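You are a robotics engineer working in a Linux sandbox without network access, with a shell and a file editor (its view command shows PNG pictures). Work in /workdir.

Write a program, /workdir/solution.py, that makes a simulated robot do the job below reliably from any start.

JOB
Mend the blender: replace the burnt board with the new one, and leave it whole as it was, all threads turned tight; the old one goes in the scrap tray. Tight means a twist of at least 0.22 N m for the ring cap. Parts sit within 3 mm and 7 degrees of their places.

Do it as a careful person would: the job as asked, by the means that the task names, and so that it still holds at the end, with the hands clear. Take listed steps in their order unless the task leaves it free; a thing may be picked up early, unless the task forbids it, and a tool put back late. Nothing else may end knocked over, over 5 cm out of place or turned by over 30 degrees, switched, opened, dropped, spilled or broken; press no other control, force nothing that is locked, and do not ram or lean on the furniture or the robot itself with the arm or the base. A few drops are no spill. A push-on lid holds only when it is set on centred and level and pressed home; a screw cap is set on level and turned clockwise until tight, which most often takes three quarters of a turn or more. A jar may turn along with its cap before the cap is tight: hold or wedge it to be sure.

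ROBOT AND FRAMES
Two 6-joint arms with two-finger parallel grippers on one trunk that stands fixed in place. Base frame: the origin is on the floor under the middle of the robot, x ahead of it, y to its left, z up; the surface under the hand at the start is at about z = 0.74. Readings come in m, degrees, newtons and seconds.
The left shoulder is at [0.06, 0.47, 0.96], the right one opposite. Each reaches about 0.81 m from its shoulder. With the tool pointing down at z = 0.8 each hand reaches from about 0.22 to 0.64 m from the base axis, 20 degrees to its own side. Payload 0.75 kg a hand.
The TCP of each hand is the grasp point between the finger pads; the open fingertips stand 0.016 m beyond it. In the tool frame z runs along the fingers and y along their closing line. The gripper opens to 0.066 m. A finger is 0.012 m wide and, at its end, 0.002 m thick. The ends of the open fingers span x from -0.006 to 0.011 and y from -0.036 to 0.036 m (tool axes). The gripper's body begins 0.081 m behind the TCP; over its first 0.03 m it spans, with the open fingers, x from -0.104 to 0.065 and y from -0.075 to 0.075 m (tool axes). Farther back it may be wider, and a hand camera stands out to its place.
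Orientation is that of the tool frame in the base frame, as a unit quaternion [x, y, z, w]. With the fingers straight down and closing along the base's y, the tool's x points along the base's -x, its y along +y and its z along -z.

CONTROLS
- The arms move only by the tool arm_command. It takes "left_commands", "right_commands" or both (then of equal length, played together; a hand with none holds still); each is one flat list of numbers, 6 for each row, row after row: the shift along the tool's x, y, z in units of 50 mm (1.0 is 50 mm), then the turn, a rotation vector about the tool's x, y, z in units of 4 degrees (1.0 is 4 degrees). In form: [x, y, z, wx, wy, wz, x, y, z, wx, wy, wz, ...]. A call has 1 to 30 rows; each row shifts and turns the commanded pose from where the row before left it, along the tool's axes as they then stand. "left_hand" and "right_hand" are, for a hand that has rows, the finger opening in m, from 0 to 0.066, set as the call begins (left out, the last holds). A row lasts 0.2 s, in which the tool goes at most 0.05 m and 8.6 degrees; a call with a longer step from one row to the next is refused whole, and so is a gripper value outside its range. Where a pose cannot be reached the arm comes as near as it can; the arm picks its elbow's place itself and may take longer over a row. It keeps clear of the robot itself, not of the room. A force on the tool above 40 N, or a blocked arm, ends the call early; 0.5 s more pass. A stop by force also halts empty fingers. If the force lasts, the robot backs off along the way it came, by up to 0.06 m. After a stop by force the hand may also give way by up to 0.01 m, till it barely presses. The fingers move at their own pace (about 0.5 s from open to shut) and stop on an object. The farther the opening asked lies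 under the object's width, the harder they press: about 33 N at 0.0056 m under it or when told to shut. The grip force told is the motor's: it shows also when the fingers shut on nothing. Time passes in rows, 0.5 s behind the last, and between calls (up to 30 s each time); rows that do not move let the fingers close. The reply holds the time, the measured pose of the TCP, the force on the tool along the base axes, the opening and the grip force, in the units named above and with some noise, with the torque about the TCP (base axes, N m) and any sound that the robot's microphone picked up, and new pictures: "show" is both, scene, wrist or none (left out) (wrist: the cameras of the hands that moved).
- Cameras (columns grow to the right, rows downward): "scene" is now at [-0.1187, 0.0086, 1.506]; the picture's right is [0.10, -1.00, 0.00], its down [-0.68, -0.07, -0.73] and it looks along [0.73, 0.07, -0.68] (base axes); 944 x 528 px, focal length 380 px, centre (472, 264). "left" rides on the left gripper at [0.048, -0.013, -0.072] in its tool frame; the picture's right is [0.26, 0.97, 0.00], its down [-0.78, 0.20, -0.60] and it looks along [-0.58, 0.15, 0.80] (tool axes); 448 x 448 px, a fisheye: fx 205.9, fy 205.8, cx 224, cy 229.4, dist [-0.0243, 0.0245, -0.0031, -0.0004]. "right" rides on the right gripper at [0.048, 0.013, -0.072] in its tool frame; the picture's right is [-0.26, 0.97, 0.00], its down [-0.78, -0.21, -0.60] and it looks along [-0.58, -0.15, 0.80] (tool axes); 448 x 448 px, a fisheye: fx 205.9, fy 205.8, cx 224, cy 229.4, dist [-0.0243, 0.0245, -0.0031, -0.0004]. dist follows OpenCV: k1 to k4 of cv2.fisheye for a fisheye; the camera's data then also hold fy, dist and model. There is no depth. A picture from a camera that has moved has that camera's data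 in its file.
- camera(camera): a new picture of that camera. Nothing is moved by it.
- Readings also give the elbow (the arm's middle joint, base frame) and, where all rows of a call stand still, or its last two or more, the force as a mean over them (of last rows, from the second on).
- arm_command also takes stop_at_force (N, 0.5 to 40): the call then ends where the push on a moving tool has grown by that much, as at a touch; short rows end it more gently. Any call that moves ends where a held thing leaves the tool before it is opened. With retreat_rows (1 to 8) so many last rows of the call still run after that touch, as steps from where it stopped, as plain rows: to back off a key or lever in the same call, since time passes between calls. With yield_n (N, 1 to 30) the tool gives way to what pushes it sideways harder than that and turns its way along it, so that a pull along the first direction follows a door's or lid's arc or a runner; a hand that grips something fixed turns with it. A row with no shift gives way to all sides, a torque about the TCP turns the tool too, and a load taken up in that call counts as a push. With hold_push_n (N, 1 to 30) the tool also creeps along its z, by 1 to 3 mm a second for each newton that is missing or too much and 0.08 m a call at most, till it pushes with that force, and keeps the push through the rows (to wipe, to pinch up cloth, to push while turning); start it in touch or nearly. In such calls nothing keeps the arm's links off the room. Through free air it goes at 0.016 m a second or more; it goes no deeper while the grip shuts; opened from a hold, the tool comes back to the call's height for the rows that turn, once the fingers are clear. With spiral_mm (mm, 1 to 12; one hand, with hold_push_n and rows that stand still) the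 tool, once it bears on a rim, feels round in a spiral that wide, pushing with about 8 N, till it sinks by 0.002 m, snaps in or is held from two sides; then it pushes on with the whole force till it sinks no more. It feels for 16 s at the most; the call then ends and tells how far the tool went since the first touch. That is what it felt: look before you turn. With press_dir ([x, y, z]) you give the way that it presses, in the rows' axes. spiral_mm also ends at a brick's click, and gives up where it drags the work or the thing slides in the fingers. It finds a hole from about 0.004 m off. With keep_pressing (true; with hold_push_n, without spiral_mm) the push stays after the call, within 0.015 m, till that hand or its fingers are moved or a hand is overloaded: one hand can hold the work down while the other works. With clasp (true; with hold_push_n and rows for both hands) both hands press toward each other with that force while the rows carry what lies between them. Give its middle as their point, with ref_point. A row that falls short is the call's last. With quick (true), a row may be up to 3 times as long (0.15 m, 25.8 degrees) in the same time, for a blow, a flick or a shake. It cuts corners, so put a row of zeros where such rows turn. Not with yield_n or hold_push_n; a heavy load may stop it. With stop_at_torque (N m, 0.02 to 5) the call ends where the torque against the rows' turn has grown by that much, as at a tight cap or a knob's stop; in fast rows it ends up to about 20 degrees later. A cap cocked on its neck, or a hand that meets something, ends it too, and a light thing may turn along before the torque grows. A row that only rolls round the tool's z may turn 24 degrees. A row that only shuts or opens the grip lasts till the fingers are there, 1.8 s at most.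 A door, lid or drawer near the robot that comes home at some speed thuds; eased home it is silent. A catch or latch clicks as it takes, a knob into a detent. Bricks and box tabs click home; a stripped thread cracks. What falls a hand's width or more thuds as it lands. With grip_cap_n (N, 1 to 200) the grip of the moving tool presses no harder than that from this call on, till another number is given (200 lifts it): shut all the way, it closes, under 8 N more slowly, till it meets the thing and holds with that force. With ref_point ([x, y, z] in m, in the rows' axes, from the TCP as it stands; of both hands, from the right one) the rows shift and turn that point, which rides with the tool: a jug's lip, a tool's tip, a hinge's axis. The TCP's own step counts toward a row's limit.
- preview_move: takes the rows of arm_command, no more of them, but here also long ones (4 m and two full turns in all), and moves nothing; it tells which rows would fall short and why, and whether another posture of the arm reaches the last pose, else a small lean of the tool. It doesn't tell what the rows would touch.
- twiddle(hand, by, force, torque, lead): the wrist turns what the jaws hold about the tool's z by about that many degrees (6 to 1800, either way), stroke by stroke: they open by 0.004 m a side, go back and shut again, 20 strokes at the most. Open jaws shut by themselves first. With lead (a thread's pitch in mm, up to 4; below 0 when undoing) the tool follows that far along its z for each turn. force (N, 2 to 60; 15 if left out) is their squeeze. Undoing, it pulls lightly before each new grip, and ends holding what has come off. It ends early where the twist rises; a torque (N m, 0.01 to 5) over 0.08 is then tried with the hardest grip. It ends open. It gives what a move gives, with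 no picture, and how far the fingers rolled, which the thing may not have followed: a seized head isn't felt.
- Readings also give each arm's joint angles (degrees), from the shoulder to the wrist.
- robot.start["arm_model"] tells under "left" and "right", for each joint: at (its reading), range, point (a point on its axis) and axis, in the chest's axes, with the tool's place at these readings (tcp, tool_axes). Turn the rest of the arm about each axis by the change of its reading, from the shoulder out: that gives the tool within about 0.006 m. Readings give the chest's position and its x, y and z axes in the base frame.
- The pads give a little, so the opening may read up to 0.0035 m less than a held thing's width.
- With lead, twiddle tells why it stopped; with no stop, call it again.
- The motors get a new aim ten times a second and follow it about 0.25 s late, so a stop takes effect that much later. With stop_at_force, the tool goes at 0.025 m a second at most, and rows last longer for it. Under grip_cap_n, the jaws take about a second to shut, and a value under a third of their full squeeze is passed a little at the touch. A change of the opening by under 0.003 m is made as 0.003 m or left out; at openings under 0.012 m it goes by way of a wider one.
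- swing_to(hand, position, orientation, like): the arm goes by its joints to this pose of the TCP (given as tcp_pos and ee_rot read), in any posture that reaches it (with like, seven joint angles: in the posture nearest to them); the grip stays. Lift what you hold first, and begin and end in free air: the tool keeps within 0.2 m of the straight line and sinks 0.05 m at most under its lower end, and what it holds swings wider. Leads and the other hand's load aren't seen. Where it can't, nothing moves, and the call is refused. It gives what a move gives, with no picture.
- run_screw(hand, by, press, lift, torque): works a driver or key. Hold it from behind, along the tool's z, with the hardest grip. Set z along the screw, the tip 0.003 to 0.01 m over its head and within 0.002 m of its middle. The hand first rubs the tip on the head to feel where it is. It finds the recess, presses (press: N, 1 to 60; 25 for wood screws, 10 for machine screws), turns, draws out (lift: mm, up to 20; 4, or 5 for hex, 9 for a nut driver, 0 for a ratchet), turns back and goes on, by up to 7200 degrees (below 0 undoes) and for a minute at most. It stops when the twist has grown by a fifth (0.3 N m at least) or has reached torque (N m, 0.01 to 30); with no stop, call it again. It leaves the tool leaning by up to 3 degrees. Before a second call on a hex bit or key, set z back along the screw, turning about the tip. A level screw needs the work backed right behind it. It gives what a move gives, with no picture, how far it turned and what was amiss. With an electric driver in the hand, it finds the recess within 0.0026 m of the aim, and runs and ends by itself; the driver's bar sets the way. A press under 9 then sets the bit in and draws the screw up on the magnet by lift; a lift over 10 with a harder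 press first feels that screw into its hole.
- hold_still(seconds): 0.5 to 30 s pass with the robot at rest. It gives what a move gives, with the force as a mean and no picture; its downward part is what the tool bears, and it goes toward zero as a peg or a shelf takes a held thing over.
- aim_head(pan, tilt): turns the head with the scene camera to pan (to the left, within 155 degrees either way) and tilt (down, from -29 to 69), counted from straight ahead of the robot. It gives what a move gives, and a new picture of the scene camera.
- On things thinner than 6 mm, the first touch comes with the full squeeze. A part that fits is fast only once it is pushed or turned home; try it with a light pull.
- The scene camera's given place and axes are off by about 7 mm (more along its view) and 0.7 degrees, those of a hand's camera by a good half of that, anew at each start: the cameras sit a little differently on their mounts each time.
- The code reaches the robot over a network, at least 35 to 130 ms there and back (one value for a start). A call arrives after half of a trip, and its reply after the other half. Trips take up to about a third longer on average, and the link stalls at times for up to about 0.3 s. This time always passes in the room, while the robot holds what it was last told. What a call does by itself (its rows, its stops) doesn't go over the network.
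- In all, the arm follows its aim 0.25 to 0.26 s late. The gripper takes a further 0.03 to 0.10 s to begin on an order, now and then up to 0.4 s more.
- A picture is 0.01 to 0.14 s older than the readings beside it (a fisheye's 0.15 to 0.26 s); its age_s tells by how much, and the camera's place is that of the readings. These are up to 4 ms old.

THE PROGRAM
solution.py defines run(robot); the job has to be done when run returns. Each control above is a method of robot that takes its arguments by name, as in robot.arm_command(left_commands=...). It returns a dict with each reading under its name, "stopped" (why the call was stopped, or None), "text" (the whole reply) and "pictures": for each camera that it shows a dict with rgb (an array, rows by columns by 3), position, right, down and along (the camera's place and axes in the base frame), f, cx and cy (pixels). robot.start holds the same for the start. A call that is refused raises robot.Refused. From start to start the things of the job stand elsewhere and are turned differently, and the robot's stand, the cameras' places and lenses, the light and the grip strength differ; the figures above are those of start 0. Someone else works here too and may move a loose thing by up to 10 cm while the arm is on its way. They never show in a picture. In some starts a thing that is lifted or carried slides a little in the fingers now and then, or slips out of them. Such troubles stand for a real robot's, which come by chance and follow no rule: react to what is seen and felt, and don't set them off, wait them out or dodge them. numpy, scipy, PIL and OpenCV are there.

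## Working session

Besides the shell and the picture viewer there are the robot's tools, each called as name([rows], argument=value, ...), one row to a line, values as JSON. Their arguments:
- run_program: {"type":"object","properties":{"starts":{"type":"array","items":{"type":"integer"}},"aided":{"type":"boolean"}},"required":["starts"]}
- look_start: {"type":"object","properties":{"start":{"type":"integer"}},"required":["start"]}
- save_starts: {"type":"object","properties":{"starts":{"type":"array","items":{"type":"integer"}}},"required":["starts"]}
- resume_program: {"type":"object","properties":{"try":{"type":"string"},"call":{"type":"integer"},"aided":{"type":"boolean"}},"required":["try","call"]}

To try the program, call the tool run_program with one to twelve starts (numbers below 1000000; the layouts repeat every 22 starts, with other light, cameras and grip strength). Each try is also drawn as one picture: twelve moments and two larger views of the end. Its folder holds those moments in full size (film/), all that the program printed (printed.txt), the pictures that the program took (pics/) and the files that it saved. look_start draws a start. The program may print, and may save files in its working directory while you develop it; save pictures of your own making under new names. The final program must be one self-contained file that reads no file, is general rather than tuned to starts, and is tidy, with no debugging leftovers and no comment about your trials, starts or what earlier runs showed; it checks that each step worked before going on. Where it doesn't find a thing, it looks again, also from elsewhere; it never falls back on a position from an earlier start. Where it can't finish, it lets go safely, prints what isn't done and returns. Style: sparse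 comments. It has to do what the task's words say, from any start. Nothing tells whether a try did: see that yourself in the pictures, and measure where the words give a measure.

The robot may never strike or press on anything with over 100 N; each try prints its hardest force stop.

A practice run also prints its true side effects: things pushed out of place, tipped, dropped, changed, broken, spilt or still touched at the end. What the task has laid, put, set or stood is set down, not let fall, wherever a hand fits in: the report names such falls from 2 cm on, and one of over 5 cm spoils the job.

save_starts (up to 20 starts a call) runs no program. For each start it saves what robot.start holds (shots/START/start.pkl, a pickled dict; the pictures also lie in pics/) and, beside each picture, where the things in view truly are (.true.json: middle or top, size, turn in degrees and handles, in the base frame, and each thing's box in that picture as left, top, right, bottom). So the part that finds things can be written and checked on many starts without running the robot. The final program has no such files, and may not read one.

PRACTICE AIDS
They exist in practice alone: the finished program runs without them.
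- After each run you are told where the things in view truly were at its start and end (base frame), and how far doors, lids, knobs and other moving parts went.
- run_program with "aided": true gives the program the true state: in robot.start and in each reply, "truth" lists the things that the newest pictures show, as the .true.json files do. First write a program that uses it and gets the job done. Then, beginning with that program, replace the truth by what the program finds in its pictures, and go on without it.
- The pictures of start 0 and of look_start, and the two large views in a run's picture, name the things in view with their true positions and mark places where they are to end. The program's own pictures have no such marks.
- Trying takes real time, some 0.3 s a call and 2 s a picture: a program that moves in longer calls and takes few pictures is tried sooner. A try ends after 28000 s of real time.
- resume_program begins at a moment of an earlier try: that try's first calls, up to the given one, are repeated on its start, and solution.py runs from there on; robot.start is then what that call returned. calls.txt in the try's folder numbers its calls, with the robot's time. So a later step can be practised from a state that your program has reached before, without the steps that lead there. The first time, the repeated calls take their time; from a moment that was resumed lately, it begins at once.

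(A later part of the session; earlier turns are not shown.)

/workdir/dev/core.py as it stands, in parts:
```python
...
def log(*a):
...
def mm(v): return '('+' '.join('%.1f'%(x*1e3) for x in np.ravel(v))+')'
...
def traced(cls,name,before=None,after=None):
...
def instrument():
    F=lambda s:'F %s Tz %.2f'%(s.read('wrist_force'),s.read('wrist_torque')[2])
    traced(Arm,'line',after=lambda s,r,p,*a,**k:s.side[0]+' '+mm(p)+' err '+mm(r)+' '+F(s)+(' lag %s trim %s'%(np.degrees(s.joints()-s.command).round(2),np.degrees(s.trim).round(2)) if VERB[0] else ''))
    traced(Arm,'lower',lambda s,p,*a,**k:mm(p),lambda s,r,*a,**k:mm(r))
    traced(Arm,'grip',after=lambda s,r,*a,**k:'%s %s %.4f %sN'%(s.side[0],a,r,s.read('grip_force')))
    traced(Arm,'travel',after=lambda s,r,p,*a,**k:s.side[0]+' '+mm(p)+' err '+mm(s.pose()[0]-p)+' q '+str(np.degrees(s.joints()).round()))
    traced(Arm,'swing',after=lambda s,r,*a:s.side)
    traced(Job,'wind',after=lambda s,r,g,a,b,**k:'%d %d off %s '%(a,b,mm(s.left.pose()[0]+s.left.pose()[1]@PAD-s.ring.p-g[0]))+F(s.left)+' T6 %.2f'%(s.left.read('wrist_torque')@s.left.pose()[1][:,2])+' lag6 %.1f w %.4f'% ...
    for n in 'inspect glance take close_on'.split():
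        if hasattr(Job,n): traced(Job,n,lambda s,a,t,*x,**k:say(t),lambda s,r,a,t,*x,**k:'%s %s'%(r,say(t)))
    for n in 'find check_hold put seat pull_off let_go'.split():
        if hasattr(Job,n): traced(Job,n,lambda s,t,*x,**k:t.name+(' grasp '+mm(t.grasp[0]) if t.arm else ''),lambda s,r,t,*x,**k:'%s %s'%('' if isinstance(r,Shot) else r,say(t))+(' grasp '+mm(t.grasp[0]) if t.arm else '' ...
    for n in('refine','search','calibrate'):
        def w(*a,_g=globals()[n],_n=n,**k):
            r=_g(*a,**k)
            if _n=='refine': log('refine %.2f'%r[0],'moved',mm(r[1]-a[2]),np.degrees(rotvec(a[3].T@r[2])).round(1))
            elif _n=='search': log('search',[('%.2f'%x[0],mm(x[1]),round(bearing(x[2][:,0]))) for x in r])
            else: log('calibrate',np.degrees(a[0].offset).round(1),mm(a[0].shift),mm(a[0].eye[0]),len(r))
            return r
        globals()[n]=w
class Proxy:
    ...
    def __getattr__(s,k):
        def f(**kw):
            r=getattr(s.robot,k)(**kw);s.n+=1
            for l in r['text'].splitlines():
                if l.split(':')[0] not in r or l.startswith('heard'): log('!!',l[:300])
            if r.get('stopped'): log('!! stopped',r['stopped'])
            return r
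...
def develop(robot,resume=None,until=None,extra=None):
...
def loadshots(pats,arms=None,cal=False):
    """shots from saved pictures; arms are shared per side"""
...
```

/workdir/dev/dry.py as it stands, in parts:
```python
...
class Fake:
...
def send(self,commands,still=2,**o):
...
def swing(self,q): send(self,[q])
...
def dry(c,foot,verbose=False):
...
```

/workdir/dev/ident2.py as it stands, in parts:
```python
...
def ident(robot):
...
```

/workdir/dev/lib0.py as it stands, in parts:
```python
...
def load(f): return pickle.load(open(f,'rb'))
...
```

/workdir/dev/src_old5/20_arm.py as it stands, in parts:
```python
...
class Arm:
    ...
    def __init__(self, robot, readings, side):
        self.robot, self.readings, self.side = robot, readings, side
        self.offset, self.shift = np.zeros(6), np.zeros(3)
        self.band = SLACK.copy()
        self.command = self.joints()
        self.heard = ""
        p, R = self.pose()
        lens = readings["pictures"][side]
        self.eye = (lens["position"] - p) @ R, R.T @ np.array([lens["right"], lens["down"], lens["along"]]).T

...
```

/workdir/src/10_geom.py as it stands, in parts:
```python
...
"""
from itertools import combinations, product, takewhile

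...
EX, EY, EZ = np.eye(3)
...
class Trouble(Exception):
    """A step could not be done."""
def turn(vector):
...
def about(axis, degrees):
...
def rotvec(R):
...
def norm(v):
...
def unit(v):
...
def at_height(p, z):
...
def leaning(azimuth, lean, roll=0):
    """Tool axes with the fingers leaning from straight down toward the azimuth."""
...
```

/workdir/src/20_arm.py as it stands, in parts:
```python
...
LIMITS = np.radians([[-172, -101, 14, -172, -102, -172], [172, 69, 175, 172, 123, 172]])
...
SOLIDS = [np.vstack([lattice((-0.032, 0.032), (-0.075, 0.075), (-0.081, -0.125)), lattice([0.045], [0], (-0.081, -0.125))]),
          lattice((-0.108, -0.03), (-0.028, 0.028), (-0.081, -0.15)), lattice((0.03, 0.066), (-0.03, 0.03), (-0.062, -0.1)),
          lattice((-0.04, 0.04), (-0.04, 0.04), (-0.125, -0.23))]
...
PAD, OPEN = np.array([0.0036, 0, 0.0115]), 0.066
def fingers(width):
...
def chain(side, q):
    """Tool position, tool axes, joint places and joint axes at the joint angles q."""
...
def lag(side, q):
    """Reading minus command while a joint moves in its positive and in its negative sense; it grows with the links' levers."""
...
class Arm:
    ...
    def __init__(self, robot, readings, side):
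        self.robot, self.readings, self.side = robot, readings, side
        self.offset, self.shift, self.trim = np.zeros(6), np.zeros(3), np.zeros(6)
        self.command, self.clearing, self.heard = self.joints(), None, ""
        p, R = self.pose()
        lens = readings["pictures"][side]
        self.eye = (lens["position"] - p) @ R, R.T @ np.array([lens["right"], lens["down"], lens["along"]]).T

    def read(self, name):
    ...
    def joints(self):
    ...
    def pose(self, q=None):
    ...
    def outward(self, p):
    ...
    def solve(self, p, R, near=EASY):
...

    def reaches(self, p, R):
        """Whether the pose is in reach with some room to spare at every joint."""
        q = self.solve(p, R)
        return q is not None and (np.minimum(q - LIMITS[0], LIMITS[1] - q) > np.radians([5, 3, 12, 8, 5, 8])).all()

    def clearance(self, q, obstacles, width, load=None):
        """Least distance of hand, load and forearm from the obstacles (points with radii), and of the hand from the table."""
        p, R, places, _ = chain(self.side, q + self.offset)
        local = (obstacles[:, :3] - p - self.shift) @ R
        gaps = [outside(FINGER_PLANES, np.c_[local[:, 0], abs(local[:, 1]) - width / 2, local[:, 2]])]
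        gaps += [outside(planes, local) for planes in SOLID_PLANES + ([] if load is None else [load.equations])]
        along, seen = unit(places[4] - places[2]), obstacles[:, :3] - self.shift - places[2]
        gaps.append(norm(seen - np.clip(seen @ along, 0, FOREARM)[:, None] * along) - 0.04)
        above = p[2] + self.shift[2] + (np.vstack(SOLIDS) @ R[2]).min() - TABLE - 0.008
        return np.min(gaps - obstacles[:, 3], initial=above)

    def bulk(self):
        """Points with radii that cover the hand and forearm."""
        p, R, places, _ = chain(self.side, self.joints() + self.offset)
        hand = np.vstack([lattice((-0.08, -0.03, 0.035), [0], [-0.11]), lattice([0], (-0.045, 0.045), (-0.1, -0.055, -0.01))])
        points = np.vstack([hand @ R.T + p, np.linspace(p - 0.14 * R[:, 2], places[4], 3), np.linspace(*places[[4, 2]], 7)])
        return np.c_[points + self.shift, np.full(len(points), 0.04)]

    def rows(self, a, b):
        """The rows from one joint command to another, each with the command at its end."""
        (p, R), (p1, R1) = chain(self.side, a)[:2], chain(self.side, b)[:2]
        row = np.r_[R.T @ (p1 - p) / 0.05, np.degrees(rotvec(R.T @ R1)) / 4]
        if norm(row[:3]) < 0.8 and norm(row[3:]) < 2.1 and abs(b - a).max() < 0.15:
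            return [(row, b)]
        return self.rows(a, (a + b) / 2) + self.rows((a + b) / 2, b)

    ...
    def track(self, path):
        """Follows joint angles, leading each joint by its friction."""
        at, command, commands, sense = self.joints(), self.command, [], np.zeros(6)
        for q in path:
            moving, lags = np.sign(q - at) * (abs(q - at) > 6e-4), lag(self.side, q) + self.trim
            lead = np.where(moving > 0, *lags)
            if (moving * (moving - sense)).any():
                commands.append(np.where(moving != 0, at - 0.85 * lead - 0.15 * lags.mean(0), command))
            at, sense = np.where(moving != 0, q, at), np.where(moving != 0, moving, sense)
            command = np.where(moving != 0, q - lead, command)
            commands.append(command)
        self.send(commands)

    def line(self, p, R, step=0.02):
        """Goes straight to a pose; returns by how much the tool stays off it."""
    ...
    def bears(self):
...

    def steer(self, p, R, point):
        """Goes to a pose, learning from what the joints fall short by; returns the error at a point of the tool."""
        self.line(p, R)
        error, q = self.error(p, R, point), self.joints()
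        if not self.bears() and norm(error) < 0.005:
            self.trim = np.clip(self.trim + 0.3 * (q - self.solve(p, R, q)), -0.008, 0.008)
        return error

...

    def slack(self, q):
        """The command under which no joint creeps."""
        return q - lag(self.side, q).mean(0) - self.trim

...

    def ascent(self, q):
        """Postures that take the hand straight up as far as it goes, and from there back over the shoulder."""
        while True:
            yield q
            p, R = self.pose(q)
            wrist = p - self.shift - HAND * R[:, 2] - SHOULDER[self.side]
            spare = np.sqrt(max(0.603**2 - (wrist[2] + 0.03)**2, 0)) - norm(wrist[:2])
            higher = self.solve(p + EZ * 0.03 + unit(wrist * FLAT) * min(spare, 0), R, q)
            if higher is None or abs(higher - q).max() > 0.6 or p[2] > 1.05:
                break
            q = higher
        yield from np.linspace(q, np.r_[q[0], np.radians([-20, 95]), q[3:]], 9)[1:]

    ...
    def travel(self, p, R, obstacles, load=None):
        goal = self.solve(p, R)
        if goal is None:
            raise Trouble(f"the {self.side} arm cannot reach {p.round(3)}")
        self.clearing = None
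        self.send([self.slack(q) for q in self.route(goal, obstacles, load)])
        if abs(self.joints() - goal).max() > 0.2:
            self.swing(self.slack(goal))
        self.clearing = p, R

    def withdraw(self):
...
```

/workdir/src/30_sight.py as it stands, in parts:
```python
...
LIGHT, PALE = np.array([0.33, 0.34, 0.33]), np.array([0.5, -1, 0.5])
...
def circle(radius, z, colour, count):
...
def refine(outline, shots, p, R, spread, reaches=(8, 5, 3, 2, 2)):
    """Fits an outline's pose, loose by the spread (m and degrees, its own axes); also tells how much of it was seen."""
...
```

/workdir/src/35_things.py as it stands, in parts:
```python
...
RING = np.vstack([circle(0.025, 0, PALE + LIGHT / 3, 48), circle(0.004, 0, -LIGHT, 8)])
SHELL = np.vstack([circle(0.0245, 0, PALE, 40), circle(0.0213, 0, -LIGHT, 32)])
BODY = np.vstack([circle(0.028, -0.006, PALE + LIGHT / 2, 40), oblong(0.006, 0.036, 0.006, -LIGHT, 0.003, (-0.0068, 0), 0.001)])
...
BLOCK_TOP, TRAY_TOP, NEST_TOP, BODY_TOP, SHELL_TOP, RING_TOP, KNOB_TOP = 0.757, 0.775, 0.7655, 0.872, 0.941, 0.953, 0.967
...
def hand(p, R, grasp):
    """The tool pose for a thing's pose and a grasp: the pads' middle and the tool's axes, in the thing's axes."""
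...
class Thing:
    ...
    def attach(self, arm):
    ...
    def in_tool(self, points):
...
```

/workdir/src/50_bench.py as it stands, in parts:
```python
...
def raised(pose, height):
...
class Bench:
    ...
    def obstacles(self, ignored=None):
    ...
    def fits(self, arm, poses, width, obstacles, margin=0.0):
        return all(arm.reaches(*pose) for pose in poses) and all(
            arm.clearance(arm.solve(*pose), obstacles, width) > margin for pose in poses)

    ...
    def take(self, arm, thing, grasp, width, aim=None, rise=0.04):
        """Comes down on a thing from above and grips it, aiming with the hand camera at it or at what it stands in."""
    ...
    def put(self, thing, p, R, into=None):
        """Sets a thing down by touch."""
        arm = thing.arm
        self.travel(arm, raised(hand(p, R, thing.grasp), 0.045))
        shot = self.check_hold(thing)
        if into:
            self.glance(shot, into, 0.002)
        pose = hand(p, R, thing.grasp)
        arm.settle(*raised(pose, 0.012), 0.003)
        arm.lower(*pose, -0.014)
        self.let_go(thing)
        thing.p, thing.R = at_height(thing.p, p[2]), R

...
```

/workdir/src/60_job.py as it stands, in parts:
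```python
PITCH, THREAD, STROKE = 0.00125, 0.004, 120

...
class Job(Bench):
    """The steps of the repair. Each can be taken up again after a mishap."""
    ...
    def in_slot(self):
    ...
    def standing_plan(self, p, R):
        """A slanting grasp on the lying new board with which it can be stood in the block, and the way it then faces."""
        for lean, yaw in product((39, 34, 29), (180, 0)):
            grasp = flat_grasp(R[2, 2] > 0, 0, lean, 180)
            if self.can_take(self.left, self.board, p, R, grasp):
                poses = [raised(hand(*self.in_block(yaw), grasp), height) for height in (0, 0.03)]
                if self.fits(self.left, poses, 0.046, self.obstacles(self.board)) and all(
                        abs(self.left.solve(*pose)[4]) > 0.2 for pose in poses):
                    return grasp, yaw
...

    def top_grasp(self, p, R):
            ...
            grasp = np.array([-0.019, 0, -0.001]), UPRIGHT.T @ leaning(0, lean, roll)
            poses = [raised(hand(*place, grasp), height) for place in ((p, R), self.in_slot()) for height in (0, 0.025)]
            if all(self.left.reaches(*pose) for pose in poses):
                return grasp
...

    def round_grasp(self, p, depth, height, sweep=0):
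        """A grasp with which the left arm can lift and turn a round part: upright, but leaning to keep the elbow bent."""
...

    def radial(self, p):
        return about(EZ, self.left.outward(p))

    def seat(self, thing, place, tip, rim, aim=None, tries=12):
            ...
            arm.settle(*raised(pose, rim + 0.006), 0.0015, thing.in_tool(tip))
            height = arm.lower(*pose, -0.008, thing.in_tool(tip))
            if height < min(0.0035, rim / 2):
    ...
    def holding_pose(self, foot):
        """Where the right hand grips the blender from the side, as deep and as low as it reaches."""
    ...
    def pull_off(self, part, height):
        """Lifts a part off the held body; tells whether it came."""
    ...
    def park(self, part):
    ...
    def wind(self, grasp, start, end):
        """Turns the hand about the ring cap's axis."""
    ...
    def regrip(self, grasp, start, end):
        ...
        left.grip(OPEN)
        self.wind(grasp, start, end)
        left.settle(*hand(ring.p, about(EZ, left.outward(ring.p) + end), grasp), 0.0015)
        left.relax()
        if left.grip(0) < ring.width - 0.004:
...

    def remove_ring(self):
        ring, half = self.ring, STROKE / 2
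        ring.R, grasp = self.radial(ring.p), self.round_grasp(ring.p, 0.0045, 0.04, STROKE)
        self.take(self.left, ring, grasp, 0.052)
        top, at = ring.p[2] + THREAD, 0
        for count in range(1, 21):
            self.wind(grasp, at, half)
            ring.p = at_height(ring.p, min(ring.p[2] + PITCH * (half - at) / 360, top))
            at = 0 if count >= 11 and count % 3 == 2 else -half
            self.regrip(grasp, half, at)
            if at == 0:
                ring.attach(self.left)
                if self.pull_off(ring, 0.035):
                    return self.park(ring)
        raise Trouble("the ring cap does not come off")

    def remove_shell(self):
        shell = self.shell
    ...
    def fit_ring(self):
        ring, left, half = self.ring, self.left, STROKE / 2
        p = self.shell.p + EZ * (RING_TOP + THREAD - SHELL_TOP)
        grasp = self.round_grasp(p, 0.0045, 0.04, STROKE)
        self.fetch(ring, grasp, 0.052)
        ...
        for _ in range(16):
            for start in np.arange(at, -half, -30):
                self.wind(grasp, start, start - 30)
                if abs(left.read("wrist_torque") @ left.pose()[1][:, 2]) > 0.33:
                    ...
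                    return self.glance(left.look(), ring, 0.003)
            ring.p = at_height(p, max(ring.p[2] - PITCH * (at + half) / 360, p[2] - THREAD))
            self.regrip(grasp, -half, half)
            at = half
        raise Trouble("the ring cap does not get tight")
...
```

```bash
cd /workdir && cat > dev/t_obs.py <<'E'
import sys;sys.path.insert(0,'/workdir/dev')
from core import *
np.set_printoptions(precision=3,formatter={'float':lambda x:'%6.3f'%x})
def feats(side,q,w):
    p,R,pl,ax=chain(side,q);lev=np.diff(np.vstack([pl[[0,2,4]],p]),axis=0)@unit((pl[4]-pl[0])*FLAT)
    tau=np.cross(ax,p-pl)@w[:3]+ax@w[3:]
    g=np.cross(ax,-EZ)   # gravity torque for a unit lever
    return tau,lev,(g@R[:,2],g@R[:,0])
D=[]
for f in sorted(glob.glob('runs/048_*/ident.pkl')):
    for d in pickle.load(open(f,'rb')):
        tau,lev,g=feats(d['side'],d['q'],d['w']);D.append((f[9:15]+d['side'][0],d['k'],np.degrees(d['q']-d['cmd']),tau,lev,g))
K=np.array([d[1] for d in D]);L=np.array([d[2] for d in D]);T=np.array([d[3] for d in D]);V=np.array([d[4] for d in D]);G=np.array([d[5] for d in D]);S=np.array([d[0] for d in D])
res=np.zeros_like(L)
for j in range(6):
    X=np.c_[T[:,j],np.ones(len(L))]
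    if j==1: X=np.c_[X,V]
    if j==2: X=np.c_[X,V[:,1:]]
    if j>=3: X=np.c_[X,G[:,0,j]*.2,G[:,1,j]*.2]
    m=(K>=0)&(abs(L).max(1)<6);c=np.linalg.lstsq(X[m],L[m,j],rcond=None)[0];res[:,j]=L[:,j]-X@c
    print(j+1,c,'sd by k',np.array([res[K==k,j].std() for k in range(-2,7)]))
for s in np.unique(S): m=(S==s)&(K>=0);print(s,res[m].mean(0),res[m].std(0),np.array([np.polyfit(T[m,j],res[m,j],1)[0] for j in range(6)]))
r=res[K>=-1].reshape(-1,8,6);print('corr k-1,k0 / k1,k2',[np.array([np.corrcoef(r[:,a,j],r[:,a+1,j])[0,1] for j in range(6)]) for a in(0,2,5)])
E
python dev/t_obs.py
```

```text
1 [ 0.065  0.008] sd by k [ 0.179  0.143  0.130  0.163  0.172  0.176  0.172  0.181  0.153]
2 [ 0.490 -0.027  2.467  2.640  0.136] sd by k [ 0.845  0.785  0.723  0.688  0.737  0.663  0.613  0.649  0.615]
3 [ 0.173 -0.080  1.507  0.302] sd by k [ 0.283  0.228  0.201  0.259  0.271  0.299  0.282  0.272  0.265]
4 [ 0.105 -0.022 -2.599  0.052] sd by k [ 0.281  0.251  0.252  0.244  0.258  0.260  0.290  0.301  0.307]
5 [ 0.017 -0.004 -1.260  0.387] sd by k [ 0.336  0.285  0.278  0.313  0.302  0.279  0.313  0.302  0.306]
6 [ 2.264 -0.036 -0.000  0.861] sd by k [ 0.321  0.277  0.267  0.270  0.266  0.286  0.306  0.319  0.306]
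start0l [ 0.006 -0.005  0.003  0.001 -0.044 -0.007] [ 0.154  0.728  0.299  0.268  0.298  0.286] [ 0.025 -0.067 -0.002 -0.111  0.006  1.301]
start0r [ 0.033 -0.100 -0.029  0.006 -0.026  0.055] [ 0.139  0.792  0.233  0.232  0.317  0.219] [-0.004 -0.026  0.019 -0.070 -0.059 -1.412]
start4l [ 0.007 -0.034 -0.010  0.004 -0.018 -0.015] [ 0.189  0.577  0.262  0.251  0.332  0.276] [ 0.015  0.024  0.015 -0.084  0.017 -0.470]
start4r [-0.039 -0.101  0.046 -0.093  0.115  0.010] [ 0.183  0.512  0.292  0.329  0.281  0.371] [-0.045 -0.010  0.040  0.002  0.006  0.916]
start6l [-0.018  0.081 -0.010 -0.034  0.048  0.015] [ 0.156  0.708  0.266  0.320  0.299  0.295] [-0.033 -0.006 -0.020 -0.007  0.030 -0.128]
start6r [-0.018  0.093 -0.004  0.012  0.003  0.028] [ 0.175  0.585  0.245  0.246  0.251  0.294] [-0.005  0.017 -0.013  0.266  0.002  0.031]
start9l [ 0.014 -0.014  0.006  0.035 -0.039 -0.007] [ 0.157  0.713  0.264  0.256  0.272  0.291] [ 0.031  0.043 -0.016  0.138 -0.023  0.295]
start9r [ 0.001  0.038  0.015  0.058  0.038 -0.058] [ 0.151  0.627  0.233  0.241  0.294  0.272] [-0.013  0.090  0.011 -0.004 -0.023 -1.879]
corr k-1,k0 / k1,k2 [array([ 0.969,  0.964,  0.918,  0.993,  0.991,  0.960]), array([-0.024,  0.002,  0.187,  0.153,  0.101,  0.209]), array([-0.053, -0.191,  0.203,  0.092,  0.018,  0.220])]
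```

```bash
cd /workdir && cat > dev/t_obs.py <<'E'
import sys;sys.path.insert(0,'/workdir/dev')
from core import *
np.set_printoptions(precision=3,formatter={'float':lambda x:'%6.3f'%x})
D=[]
for f in sorted(glob.glob('runs/048_*/ident.pkl')):
    for d in pickle.load(open(f,'rb')):
        side,q,w=d['side'],d['q'],d['w'];p,R,pl,ax=chain(side,q)
        lo,hi=np.degrees(lag(side,q));L=np.degrees(q-d['cmd'])
        D.append((d['k'],L-(lo+hi)/2,np.cross(ax,p-pl)@w[:3],ax@w[3:],(hi-lo)/2,w,np.cross(ax,p-pl),ax,np.sign(d['t']-d['q0']) if 't' in d else np.zeros(6)))
K,L,A,B,H,W,JV,JW,SG=[np.array([d[i] for d in D]) for i in range(9)]
m=K>=1
for j in range(6):
    X=np.c_[A[:,j],B[:,j],np.ones(len(L))];c=np.linalg.lstsq(X[m],L[m,j],rcond=None)[0];r=L[:,j]-X@c
    print(j+1,c,'res',r[m].std().round(3),'raw',L[m,j].std().round(3),'tau|sign',[ (round((A+B)[m&(SG[:,j]==s),j].mean(),2),round((A+B)[m&(SG[:,j]==s),j].std(),2)) for s in(1,-1)],'half',H[:,j].mean().round(2))
print('rms w',W[m].std(0))
for i in range(30,40): print(K[i],SG[i].astype(int),L[i],(A+B)[i],W[i])
E
python dev/t_obs.py
```

```text
1 [ 0.071  0.091 -0.005] res 0.17 raw 0.176 tau|sign [(np.float64(-0.25), np.float64(0.58)), (np.float64(0.17), np.float64(0.64))] half 0.12
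2 [ 0.492  0.772 -0.268] res 0.667 raw 1.07 tau|sign [(np.float64(-0.84), np.float64(0.97)), (np.float64(1.8), np.float64(1.17))] half 1.04
3 [ 0.178  0.340  0.001] res 0.286 raw 0.446 tau|sign [(np.float64(-1.57), np.float64(0.95)), (np.float64(1.79), np.float64(0.94))] half 0.36
4 [ 0.130  0.134 -0.010] res 0.311 raw 0.313 tau|sign [(np.float64(-0.01), np.float64(0.29)), (np.float64(0.04), np.float64(0.29))] half 0.05
5 [ 0.017  0.918 -0.061] res 0.232 raw 0.312 tau|sign [(np.float64(-0.19), np.float64(1.2)), (np.float64(0.06), np.float64(1.15))] half 0.22
6 [-0.000  2.577 -0.033] res 0.301 raw 0.319 tau|sign [(np.float64(-0.01), np.float64(0.04)), (np.float64(0.02), np.float64(0.04))] half 0.1
rms w [ 6.844  1.524  3.537  0.091  0.189  0.108]
1 [-1  1 -1  1  1  1] [-0.006 -1.223  0.480 -0.140  0.001 -0.200] [ 0.167 -1.351  1.254  0.005 -0.505  0.029] [-8.100 -1.700  2.700  0.030 -0.290  0.080]
2 [ 1 -1 -1  1  1 -1] [-0.303  0.731  0.330 -0.157  0.284  0.200] [-0.103  3.448  3.110  0.009  1.272 -0.019] [-2.800 -0.100 -7.300  0.050 -0.260 -0.050]
3 [-1 -1 -1  1  1 -1] [-0.005  0.778  0.419 -0.441  0.005  0.400] [-0.158  3.540  3.033  0.058  1.290  0.010] [-2.200  0.000 -7.500  0.030 -0.260 -0.010]
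4 [-1 -1 -1 -1 -1 -1] [ 0.160  0.805  0.367  0.140  0.387  0.100] [-0.209  2.574  2.051  0.101  1.202  0.045] [-0.500  0.300 -4.500 -0.090  0.290  0.020]
5 [-1 -1 -1 -1  1 -1] [ 0.156  0.933  0.226  0.170  0.123  0.100] [ 0.019  3.273  2.977  0.047  1.164  0.062] [-2.500 -0.500 -7.000 -0.010 -0.300  0.030]
6 [ 1  1 -1  1 -1  1] [-0.250 -1.064  0.340 -0.172  0.470 -0.400] [-0.561 -1.111  1.168  0.117 -0.103 -0.037] [-7.100  0.100  2.700 -0.010  0.240 -0.060]
-2 [0 0 0 0 0 0] [-0.010 -1.071  0.320  0.302 -0.262 -0.000] [-0.481 -1.548  1.066  0.135 -0.563  0.027] [-9.500 -0.600  3.500  0.000 -0.170  0.020]
-1 [0 0 0 0 0 0] [-0.008 -1.073  0.293  0.302 -0.263 -0.000] [-0.204 -1.807  0.914  0.045 -0.654  0.004] [-9.500 -1.000  3.900  0.020 -0.180 -0.010]
0 [0 0 0 0 0 0] [-0.004 -1.049  0.216  0.301 -0.256 -0.000] [-0.245 -1.847  0.587  0.075 -0.660  0.008] [-8.100 -0.800  3.800  0.020 -0.160  0.030]
1 [ 1 -1  1 -1 -1  1] [-0.020  1.121 -0.514  0.449  0.216 -0.600] [-0.251  3.150 -0.342  0.008  1.111 -0.045] [10.600  1.900 -6.100  0.010  0.220 -0.040]
```

```bash
cd /workdir && cat > solution.py <<'E'
import sys; sys.path.insert(0,'/workdir/dev')
from core import *
def extra(job,robot):
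    L=job.left
    p=np.array([.40,.47,.95]);job.travel(L,(p,leaning(0,0)))
    def go(rows):
        r=robot.arm_command(left_commands=np.ravel(rows).tolist());L.readings.update(r)
    def meas():
        go([[0,-.2,.3,0,0,-1],[0,.2,-.3,0,0,1],[0]*6,[0]*6]);return np.array(L.read('tcp_pos')),chain('left',L.joints())[1]
    a=meas()
    for row in ([0,.008,0,0,0,0],[0,.012,0,0,0,0],[0,0,0,0,0,.02],[0,0,0,0,0,.07],[0,0,0,.07,0,0],[0,.008,0,0,0,.5],[0,.012,0,0,0,.5],[0,0,0,0,0,0]):
        row=np.array(row)
        for k in range(20): go([row])
        n=int(abs(row[5])*20/2)+1
        if n>1: go([-np.r_[0,0,0,row[3:]]]*20);go([-np.r_[sum(turn(np.radians(row[3:]*4*k))@row[:3] for k in range(20)),0,0,0]])
        else: go([-row*20])
        b=meas();print(row,mm((b[0]-a[0])@a[1]),np.degrees(rotvec(a[1].T@b[1])).round(2));a=b
def run(robot): develop(robot,resume=('044_start6','remove_ring'),until='remove_ring',extra=extra)
E
```

```text
(no output)
```

resume_program(try="044_start6", call=228, aided=true)

```text
start 6: the program ran to its end; ended at 687 s after 180 calls; force stops 0; side effects: rw body is still touched; picture: runs/049_start6/film.png
truly, at the start (base frame, m): new board middle [0.481, 0.225, 0.744], turned 4.0 degrees; handle shell middle [0.42, 0.12, 0.903], turned -90.0 degrees; ring cap middle [0.42, 0.12, 0.947], turned -90.0 degrees; top knob middle [0.42, 0.12, 0.96], turned -90.0 degrees; scrap tray top [0.46, -0.18, 0.744], turned -90.0 degrees; blender body middle [0.42, 0.12, 0.854], turned -90.0 degrees; scrap tray middle [0.46, -0.18, 0.757], turned -90.0 degrees; board block middle [0.48, 0.32, 0.748], turned -90.0 degrees
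truly, at the end (base frame, m): new board middle [0.483, 0.319, 0.771], turned 88.0 degrees; handle shell middle [0.42, 0.121, 0.903], turned -90.0 degrees; ring cap middle [0.42, 0.121, 0.947], turned -90.0 degrees; top knob middle [0.43, 0.522, 0.746], turned -38.0 degrees; blender body middle [0.42, 0.121, 0.854], turned -90.0 degrees; board block middle [0.479, 0.319, 0.748], turned -92.0 degrees; scrap tray middle [0.46, -0.18, 0.757], turned -90.0 degrees; leaflet middle [0.72, -0.077, 0.873], turned -86.0 degrees
[0.    0.008 0.    0.    0.    0.   ] (-1.5 0.4 -4.0) [ 0.13 -0.46  0.1 ]
[0.    0.012 0.    0.    0.    0.   ] (2.6 -0.3 1.1) [-0.02  0.27 -0.12]
[0.   0.   0.   0.   0.   0.02] (0.7 -1.2 0.9) [-0.11 -0.2  -0.08]
[0.   0.   0.   0.   0.   0.07] (-1.8 0.8 -3.5) [ 0.1  -0.37  0.16]
[0.   0.   0.   0.07 0.   0.  ] (3.1 0.8 3.3) [ 0.1   0.4  -0.13]
[0.    0.008 0.    0.    0.    0.5  ] (-0.8 -0.3 -2.0) [-0.17 -0.19 -0.2 ]
[0.    0.012 0.    0.    0.    0.5  ] (1.5 -0.4 0.7) [0.06 0.23 0.32]
[0 0 0 0 0 0] (0.2 0.0 -0.4) [ 0.   -0.16 -0.1 ]
DONE 687.2 408 0
```

```bash
cd /workdir && cat > solution.py <<'E'
import sys; sys.path.insert(0,'/workdir/dev')
from core import *
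def extra(job,robot):
    L=job.left
    p=np.array([.55,.47,.98]);job.travel(L,(p,leaning(0,8)));q=L.solve(p,leaning(0,8))
    def meas():
        o=[]
        for k in range(3):
            L.send([q-np.radians([1,3,2,1,1,1]),q]);o.append(np.degrees(L.joints()-q))
        return np.mean(o,0)
    def qs(angles,lean=8): 
        return [L.solve(*hand(p,about(EZ,a),(np.zeros(3),leaning(0,lean))),q) for a in angles]
    sweep=np.r_[np.arange(6,61,6),np.arange(54,-61,-6),np.arange(-54,1,6)]
    d=np.radians([0,2,0,0,0,0]);d3=np.radians([.2,2,.7,.1,.5,.2])
    tests=dict(none=[],roll=[q+[0,0,0,0,0,np.radians(a)] for a in sweep],cone=qs(sweep),lead=[q+d,q-d]*4+[q],lead3=[q+d3,q-d3]*4+[q],conelead=[x+d3*(k//10%2) for k,x in enumerate(qs(sweep))]+[q])
    for n,path in tests.items():
        L.swing(q);a=meas()
        for k in range(6 if path else 0): L.send(path+[q])
        b=meas();print(n,(b-a).round(2),mm(chain('left',q+np.radians(b-a))[0]-chain('left',q)[0]))
def run(robot): develop(robot,resume=('044_start6','remove_ring'),until='remove_ring',extra=extra)
E
```

```text
(no output)
```

resume_program(try="044_start6", call=228, aided=true)

```text
start 6: the program ran to its end; ended at 824 s after 91 calls; force stops 0; side effects: rw body is still touched; picture: runs/050_start6/film.png
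truly, at the start (base frame, m): new board middle [0.481, 0.225, 0.744], turned 4.0 degrees; handle shell middle [0.42, 0.12, 0.903], turned -90.0 degrees; ring cap middle [0.42, 0.12, 0.947], turned -90.0 degrees; top knob middle [0.42, 0.12, 0.96], turned -90.0 degrees; scrap tray top [0.46, -0.18, 0.744], turned -90.0 degrees; blender body middle [0.42, 0.12, 0.854], turned -90.0 degrees; scrap tray middle [0.46, -0.18, 0.757], turned -90.0 degrees; board block middle [0.48, 0.32, 0.748], turned -90.0 degrees
truly, at the end (base frame, m): new board middle [0.483, 0.319, 0.771], turned 88.0 degrees; handle shell middle [0.42, 0.121, 0.903], turned -90.0 degrees; ring cap middle [0.42, 0.121, 0.947], turned -90.0 degrees; top knob middle [0.43, 0.522, 0.746], turned -38.0 degrees; blender body middle [0.42, 0.121, 0.854], turned -90.0 degrees; board block middle [0.479, 0.319, 0.748], turned -92.0 degrees; scrap tray middle [0.46, -0.18, 0.757], turned -90.0 degrees; leaflet middle [0.72, -0.077, 0.873], turned -86.0 degrees
none [-0.04 -0.01 -0.06  0.08 -0.04 -0.23] (0.4 0.1 0.4)
roll [ 0.03 -0.02 -0.07 -0.08  0.11  0.13] (-0.1 -0.0 0.5)
cone [-0.04  0.28 -0.65 -0.01  0.34  0.07] (1.6 0.4 1.1)
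lead [ 0.13 -0.15  0.29 -0.04 -0.1   0.17] (-0.9 -1.0 -0.3)
lead3 [ 0.12  0.14 -0.51  0.04  0.36  0.23] (0.9 -1.2 1.5)
conelead [-0.04  0.89 -1.8   0.01  0.89  0.5 ] (4.6 0.3 2.1)
DONE 823.6 319 0
```

```bash
cd /workdir && tail -12 runs/044_start9/log.txt | grep -i "refine\|glance"; grep -B1 -A1 "swing_to" runs/048_start6/calls.txt | sed -n 7,14p; python dev/ov2.py 044_start9 46:shell 46: 44:ring 43:ring
```

```text
    self.glance(arm.look(), aim)
  File "/workdir/src/50_bench.py", line 178, in glance
--
14 29.6 s arm_command
15 30.4 s swing_to
16 31.6 s arm_command
--
24 48.4 s arm_command
25 49.2 s swing_to
26 50.4 s arm_command
```

View /tmp/a.png

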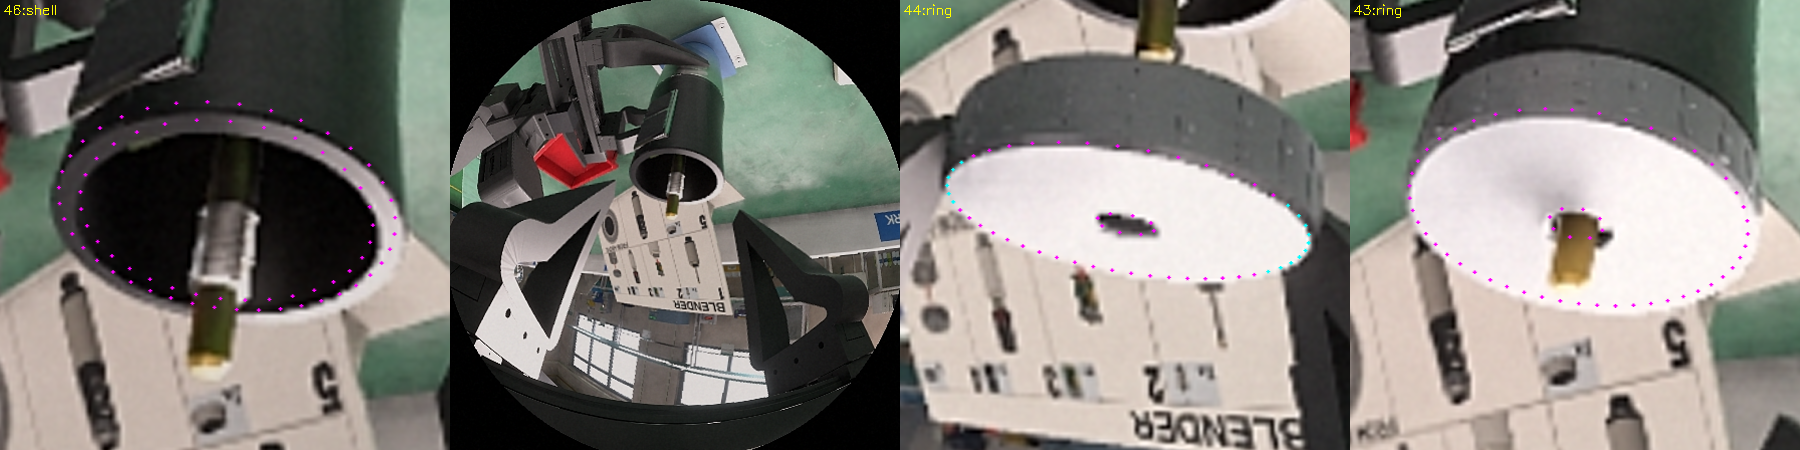

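```bash
cd /workdir && python dev/t_lag2.py | tail -5; cat > /tmp/t.py <<'E'
import sys;sys.path.insert(0,'/workdir/dev')
from core import *
for s in loadshots(['runs/04[14]_*/p*take-shell.pkl','runs/04[14]_*/p*checkhold-shell.pkl'],cal=True):
  s=loadshots(s.name,cal=True)[0];p,R,g=s.things['shell']
  if g is not None:
     tp,tR=s.arm.pose(s.q);R=tR@g[1].T;p=tp+tR@PAD-R@g[0]
  o=[]
  for col in (PALE,PALE+LIGHT/3,PALE+LIGHT/2,PALE+LIGHT):
    O=np.vstack([circle(0.0245, 0, col, 40), circle(0.0213, 0, -LIGHT, 32)])
    sup,a,A=refine(O,[s],p,R,[.002,.002,.0007,.4,.4,0]);o.append('%.2f %s'%(sup,mm(a-p)))
  print(s.name[5:],*o)
E
python /tmp/t.py
```

```text
2 0 [ 0.62  1.00  1.13] [ 0.79  0.85  1.20] [ 0.90  0.77  1.26]
2 0.1 [ 0.60  0.64  1.30] [ 0.73  0.86  1.10] [ 0.73  0.67  0.93]
2 0.2 [ 0.60  0.62  1.17] [ 0.71  0.84  1.08] [ 0.70  0.66  0.90]
2 0.3 [ 0.61  0.62  1.13] [ 0.70  0.81  1.06] [ 0.69  0.65  0.89]
2 0.5 [ 0.63  0.62  1.13] [ 0.70  0.79  1.05] [ 0.70  0.65  0.91]
041_start6/p045_left_take-shell.pkl 0.75 (-1.3 0.8 2.4) 0.61 (-1.4 0.6 1.6) 0.60 (-1.4 0.6 1.4) 0.68 (-1.4 0.6 1.2)
044_start0/p048_left_take-shell.pkl 0.81 (0.2 -1.1 1.0) 0.88 (0.1 -1.2 0.9) 0.82 (0.1 -1.2 0.9) 0.79 (0.0 -1.3 0.8)
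044_start9/p046_left_take-shell.pkl 0.43 (0.8 -0.3 1.7) 0.79 (0.7 0.2 1.9) 0.79 (0.7 0.2 1.9) 0.75 (0.9 0.2 1.7)
041_start6/p046_left_checkhold-shell.pkl 0.60 (-2.1 -0.9 2.1) 0.50 (-1.7 -1.3 1.6) 0.48 (-1.7 -1.4 1.6) 0.41 (-1.7 -1.4 1.3)
041_start6/p047_left_checkhold-shell.pkl 0.82 (-0.1 -0.0 0.1) 0.64 (0.5 -0.0 -0.6) 0.57 (0.6 0.0 -0.5) 0.57 (0.6 0.0 -0.4)
```

```bash
cd /workdir && cat > /tmp/ed.py <<'E'
def sub(f,a,b,n=1):
    s=open(f).read(); assert s.count(a)>=1,(f,a); open(f,'w').write(s.replace(a,b) if n==0 else s.replace(a,b,n))
def swap(f,a,b,new):
    s=open(f).read();i=s.index(a);j=s.index(b,i+1) if b else len(s);open(f,'w').write(s[:i]+new+s[j:])
G='src/10_geom.py';A='src/20_arm.py';S='src/30_sight.py';T='src/35_things.py';C='src/40_calib.py';B='src/50_bench.py';J='src/60_job.py'
E
cp /tmp/ed.py dev/ed.py; python - <<'E'
import sys;sys.path.insert(0,'dev')
from ed import *
sub(A,"self.offset, self.shift, self.trim = np.zeros(6), np.zeros(3), np.zeros(6)","self.offset, self.shift = np.zeros(6), np.zeros(3)")
sub(A,"lag(self.side, q) + self.trim\n","lag(self.side, q)\n")
sub(A,".mean(0) - self.trim",".mean(0)")
swap(A,"    def steer(","    def slack(",'''    def steer(self, p, R, point, gain=0.3):
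        """Goes to a pose and returns the error at a point of the tool; what the joints miss by is made up for next time."""
        self.line(p, R)
        error, q = self.error(p, R, point), self.joints()
        if not self.bears():
            self.command = self.command + gain * (q - self.solve(p, R, q)) * (2 if norm(error) > 0.003 else 1)
        return error

    def settle(self, p, R, within=0.001, point=PAD):
        for _ in range(4):
            error = norm(self.steer(p, R, point) * [1, 1, 0.6])
            if error < within:
                break
        if error > 0.006:
            raise Trouble(f"the {self.side} hand does not get to {p.round(3)}")

    def lower(self, p, R, to=0.0, point=PAD, step=0.003, guided=0.0):
        """Comes down in short steps to a height above a pose, or until the tool bears on something; returns its height."""
        height = self.error(p, R, point)[2]
        for level in np.linspace(height, to, int(abs(height - to) / step) + 2)[1:]:
            before, height = height, level + self.steer(p + EZ * level, R, point, 0.3 * (level > guided))[2]
            if height - level > 0.007 or (self.bears() and before - height < 0.6 * step):
                break
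        return height

''')
sub(A,'''    def ascent(self, q):''','''    def resync(self):
        """The robot's commanded pose drifts as rows turn and shift it; this sets it anew where the arm is."""
        with suppress(self.robot.Refused):
            self.swing(self.slack(self.joints()))

    def ascent(self, q):''')
sub(A,'''            self.swing(self.slack(goal))
''','''            self.swing(self.slack(goal))
        self.resync()
''')
sub(G,"from itertools","from contextlib import suppress\nfrom itertools")
swap(A,"    def reaches(","    def clearance(",'''    def reaches(self, *poses):
        """Whether the poses are in reach with room to spare at every joint, the wrist well bent and always one way."""
        q = [self.solve(*pose) for pose in poses]
        if any(angles is None for angles in q):
            return False
        spare, wrist = np.minimum(q - LIMITS[0], LIMITS[1] - q), np.array(q)[:, 4]
        return (spare > np.radians([5, 3, 12, 8, 5, 8])).all() and (wrist * np.sign(wrist[0]) > 0.22).all()

''')
swap(A,"    def bulk(","    def rows(",'''    def bulk(self):
        """Points with radii that cover the hand and forearm."""
        p, R, places, _ = chain(self.side, self.joints() + self.offset)
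        corners = [(a + b) / 2 for solid in SOLIDS + fingers(self.read("grip_width")) for a, b in product(solid, solid)]
        shell, forearm = np.unique(np.round(corners, 2), axis=0) @ R.T + p, np.linspace(*places[[4, 2]], 7)
        return np.vstack([np.c_[points + self.shift, np.full(len(points), r)] for points, r in ((shell, 0.008), (forearm, 0.045))])

''')
sub(B,'''        return all(arm.reaches(*pose) for pose in poses) and all(
            arm.clearance(arm.solve(*pose), obstacles, width) > margin for pose in poses)''','''        return arm.reaches(*poses) and all(arm.clearance(arm.solve(*pose), obstacles, width) > margin for pose in poses)''')
sub(B,'''        arm.lower(*pose, -0.014)
''','''        if arm.lower(*pose, -0.016) > 0.008:
            raise Trouble(f"the {thing.name} does not get down")
''')
sub(T,"SHELL = np.vstack([circle(0.0245, 0, PALE, 40)","SHELL = np.vstack([circle(0.0245, 0, PALE + LIGHT / 3, 40)")
sub(J,'''                if self.fits(self.left, poses, 0.046, self.obstacles(self.board)) and all(
                        abs(self.left.solve(*pose)[4]) > 0.2 for pose in poses):''','''                if self.fits(self.left, poses, 0.046, self.obstacles(self.board)):''')
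sub(J,'''            poses = [raised(hand(*place, grasp), height) for place in ((p, R), self.in_slot()) for height in (0, 0.025)]
            if all(self.left.reaches(*pose) for pose in poses):''','''            poses = [hand(*place, grasp) for place in ((p, R), self.in_slot())]
            if all(self.left.reaches(pose, raised(pose, 0.025)) for pose in poses):''')
swap(J,"    def round_grasp(","    def radial(",'''    def round_grasp(self, p, depth, height, turns=()):
        """A grasp with which the left arm can lift and turn a round part: upright, but leaning to keep the elbow bent."""
        left, options = self.left, []
        for lean in range(0, 44, 2):
            grasp = -EZ * depth, leaning(0, lean)
            poses = [hand(p + EZ * h, about(EZ, left.outward(p) + a), grasp) for h, a in [(0, 0), (height, 0), *product([THREAD], turns)]]
            if self.fits(left, poses, OPEN, self.right.bulk(), 0.005):
                options.append((lean - min(50, *[np.degrees(left.solve(*pose)[2]) for pose in poses]), lean))
        if not options:
            raise Trouble("the blender is out of the left arm's reach")
        return -EZ * depth, leaning(0, min(options)[1])

''')
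sub(J,"PITCH, THREAD, STROKE = 0.00125, 0.004, 120","PITCH, THREAD = 0.00125, 0.004\nSTROKE = LOW, HIGH = -60, 45")
sub(J,"height = arm.lower(*pose, -0.008, thing.in_tool(tip))","height = arm.lower(*pose, -0.008, thing.in_tool(tip), guided=rim)")
sub(J,'''        self.wind(grasp, start, end)
        left.settle(''','''        self.wind(grasp, start, end)
        left.resync()
        left.settle(''')
swap(J,"    def remove_ring(","    def remove_shell(",'''    def remove_ring(self):
        ring = self.ring
        ring.R, grasp = self.radial(ring.p), self.round_grasp(ring.p, 0.005, 0.04, STROKE)
        self.take(self.left, ring, grasp, 0.052)
        top, at, undone = ring.p[2] + THREAD, 0, 0
        while undone < 2500:
            self.wind(grasp, at, HIGH)
            ring.p, undone = at_height(ring.p, min(ring.p[2] + PITCH * (HIGH - at) / 360, top)), undone + HIGH - at
            at = 0 if undone > 1250 and at else LOW
            self.regrip(grasp, HIGH, at)
            if at == 0:
                ring.attach(self.left)
                if self.pull_off(ring, 0.035):
                    return self.park(ring)
        raise Trouble("the ring cap does not come off")

''')
sub(J,"ring, left, half = self.ring, self.left, STROKE / 2","ring, left = self.ring, self.left")
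sub(J,"self.round_grasp(p, 0.0045, 0.04, STROKE)","self.round_grasp(p, 0.005, 0.04, STROKE)")
sub(J,'''            for start in np.arange(at, -half, -30):
                self.wind(grasp, start, start - 30)''','''            stops = np.linspace(at, LOW, 4)
            for start, end in zip(stops, stops[1:]):
                self.wind(grasp, start, end)''')
sub(J,'''PITCH * (at + half) / 360, p[2] - THREAD))
            self.regrip(grasp, -half, half)
            at = half''','''PITCH * (at - LOW) / 360, p[2] - THREAD))
            self.regrip(grasp, LOW, HIGH)
            at = HIGH''')
s=open('dev/core.py').read()
s=s.replace("' lag %s trim %s'%(np.degrees(s.joints()-s.command).round(2),np.degrees(s.trim).round(2))","' lag %s'%(np.degrees(s.joints()-s.command).round(2))")
s=s.replace("    traced(Arm,'swing',after=lambda s,r,*a:s.side)\n","")
s=s.replace("""            r=getattr(s.robot,k)(**kw);s.n+=1
""","""            try: r=getattr(s.robot,k)(**kw);s.n+=1
            except s.Refused as e: s.n+=1;log('!! refused',k,str(e)[:200]);raise
""")
open('dev/core.py','w').write(s)
E
cat > /tmp/t.py <<'E'
import sys;sys.path.insert(0,'/workdir/dev')
from core import *
import dry
robot=dry.Fake(pickle.load(open('/workdir/shots/0/start.pkl','rb')));job=Job(robot)
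for xy in[(.42,.07),(.47,.12),(.47,.17),(.52,.17),(.42,.12),(.47,.07),(.42,.22),(.37,.12),(.52,.07),(.52,.12),(.47,.22)]:
    o=[]
    try: hp=job.holding_pose(np.array([*xy,NEST_TOP]))
    except Trouble: print(xy,'no hold');continue
    job.right.send([job.right.solve(*hp)]);n=len(job.right.bulk())
    for z,d,h,sw in((KNOB_TOP,.004,.04,()),(RING_TOP,.0045,.04,STROKE),(SHELL_TOP,.012,.115,())):
        p=np.array([*xy,z]);az=job.left.outward(p)
        try: g=job.round_grasp(p,d,h,sw)
        except Trouble: o.append(None);continue
        Q=[job.left.solve(*hand(p+EZ*hh,about(EZ,az+a),g)) for hh,a in((0,0),(h,0),(0,LOW),(0,HIGH))[:2+len(sw)]]
        o.append((round(np.degrees(np.arccos(-g[1][2,2]))),[round(np.degrees(q[2])) for q in Q],round(1e3*min(job.left.clearance(q,job.right.bulk(),OPEN) for q in Q))))
    print(xy,mm(hp[0]-[*xy,0]),n,o)
E
python /tmp/t.py; python dev/dry.py 0 4 9 12 17
```

```text
(0.42, 0.07) (-2.6 -3.9 846.0) 296 [(8, [59, 50], 10), None, None]
(0.47, 0.12) (-2.7 -3.9 846.0) 296 [(8, [58, 50], 11), None, None]
(0.47, 0.17) (-2.5 -4.0 846.0) 296 [(0, [59, 50], 10), None, None]
(0.52, 0.17) (-8.6 -11.9 864.0) 296 [(10, [57, 48], 7), None, None]
(0.42, 0.12) (-2.4 -4.0 846.0) 296 [(0, [61, 53], 9), None, None]
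(0.47, 0.07) (-2.8 -3.7 846.0) 296 [(16, [57, 49], 10), None, None]
(0.42, 0.22) (-2.2 -4.2 864.0) 296 [None, None, None]
(0.37, 0.12) (-2.2 -4.2 846.0) 296 [(0, [74, 67], 7), None, None]
(0.52, 0.07) (-3.0 -3.6 846.0) 296 [(26, [58, 51], 5), None, None]
(0.52, 0.12) (-2.9 -3.7 846.0) 296 [(18, [58, 50], 9), None, None]
(0.47, 0.22) no hold
0 [0.42 0.07] [ 0.519 -0.025] 126.0 remove_ring Trouble("the blender is out of the left arm's reach") calls 147 t 437 pics 45 cpu 5
4 [0.52 0.17] [0.637 0.351] -24.0 remove_knob Trouble("the blender is out of the left arm's reach") calls 124 t 362 pics 40 cpu 3
9 [0.47 0.07] [0.51  0.174] -31.0 remove_ring Trouble("the blender is out of the left arm's reach") calls 141 t 404 pics 43 cpu 4
12 [0.42 0.22] [0.395 0.411] 203.0 remove_knob Trouble("the blender is out of the left arm's reach") calls 95 t 289 pics 34 cpu 2
17 [0.37 0.12] [ 0.364 -0.015] 259.0 remove_ring Trouble("the blender is out of the left arm's reach") calls 141 t 395 pics 43 cpu 3
```

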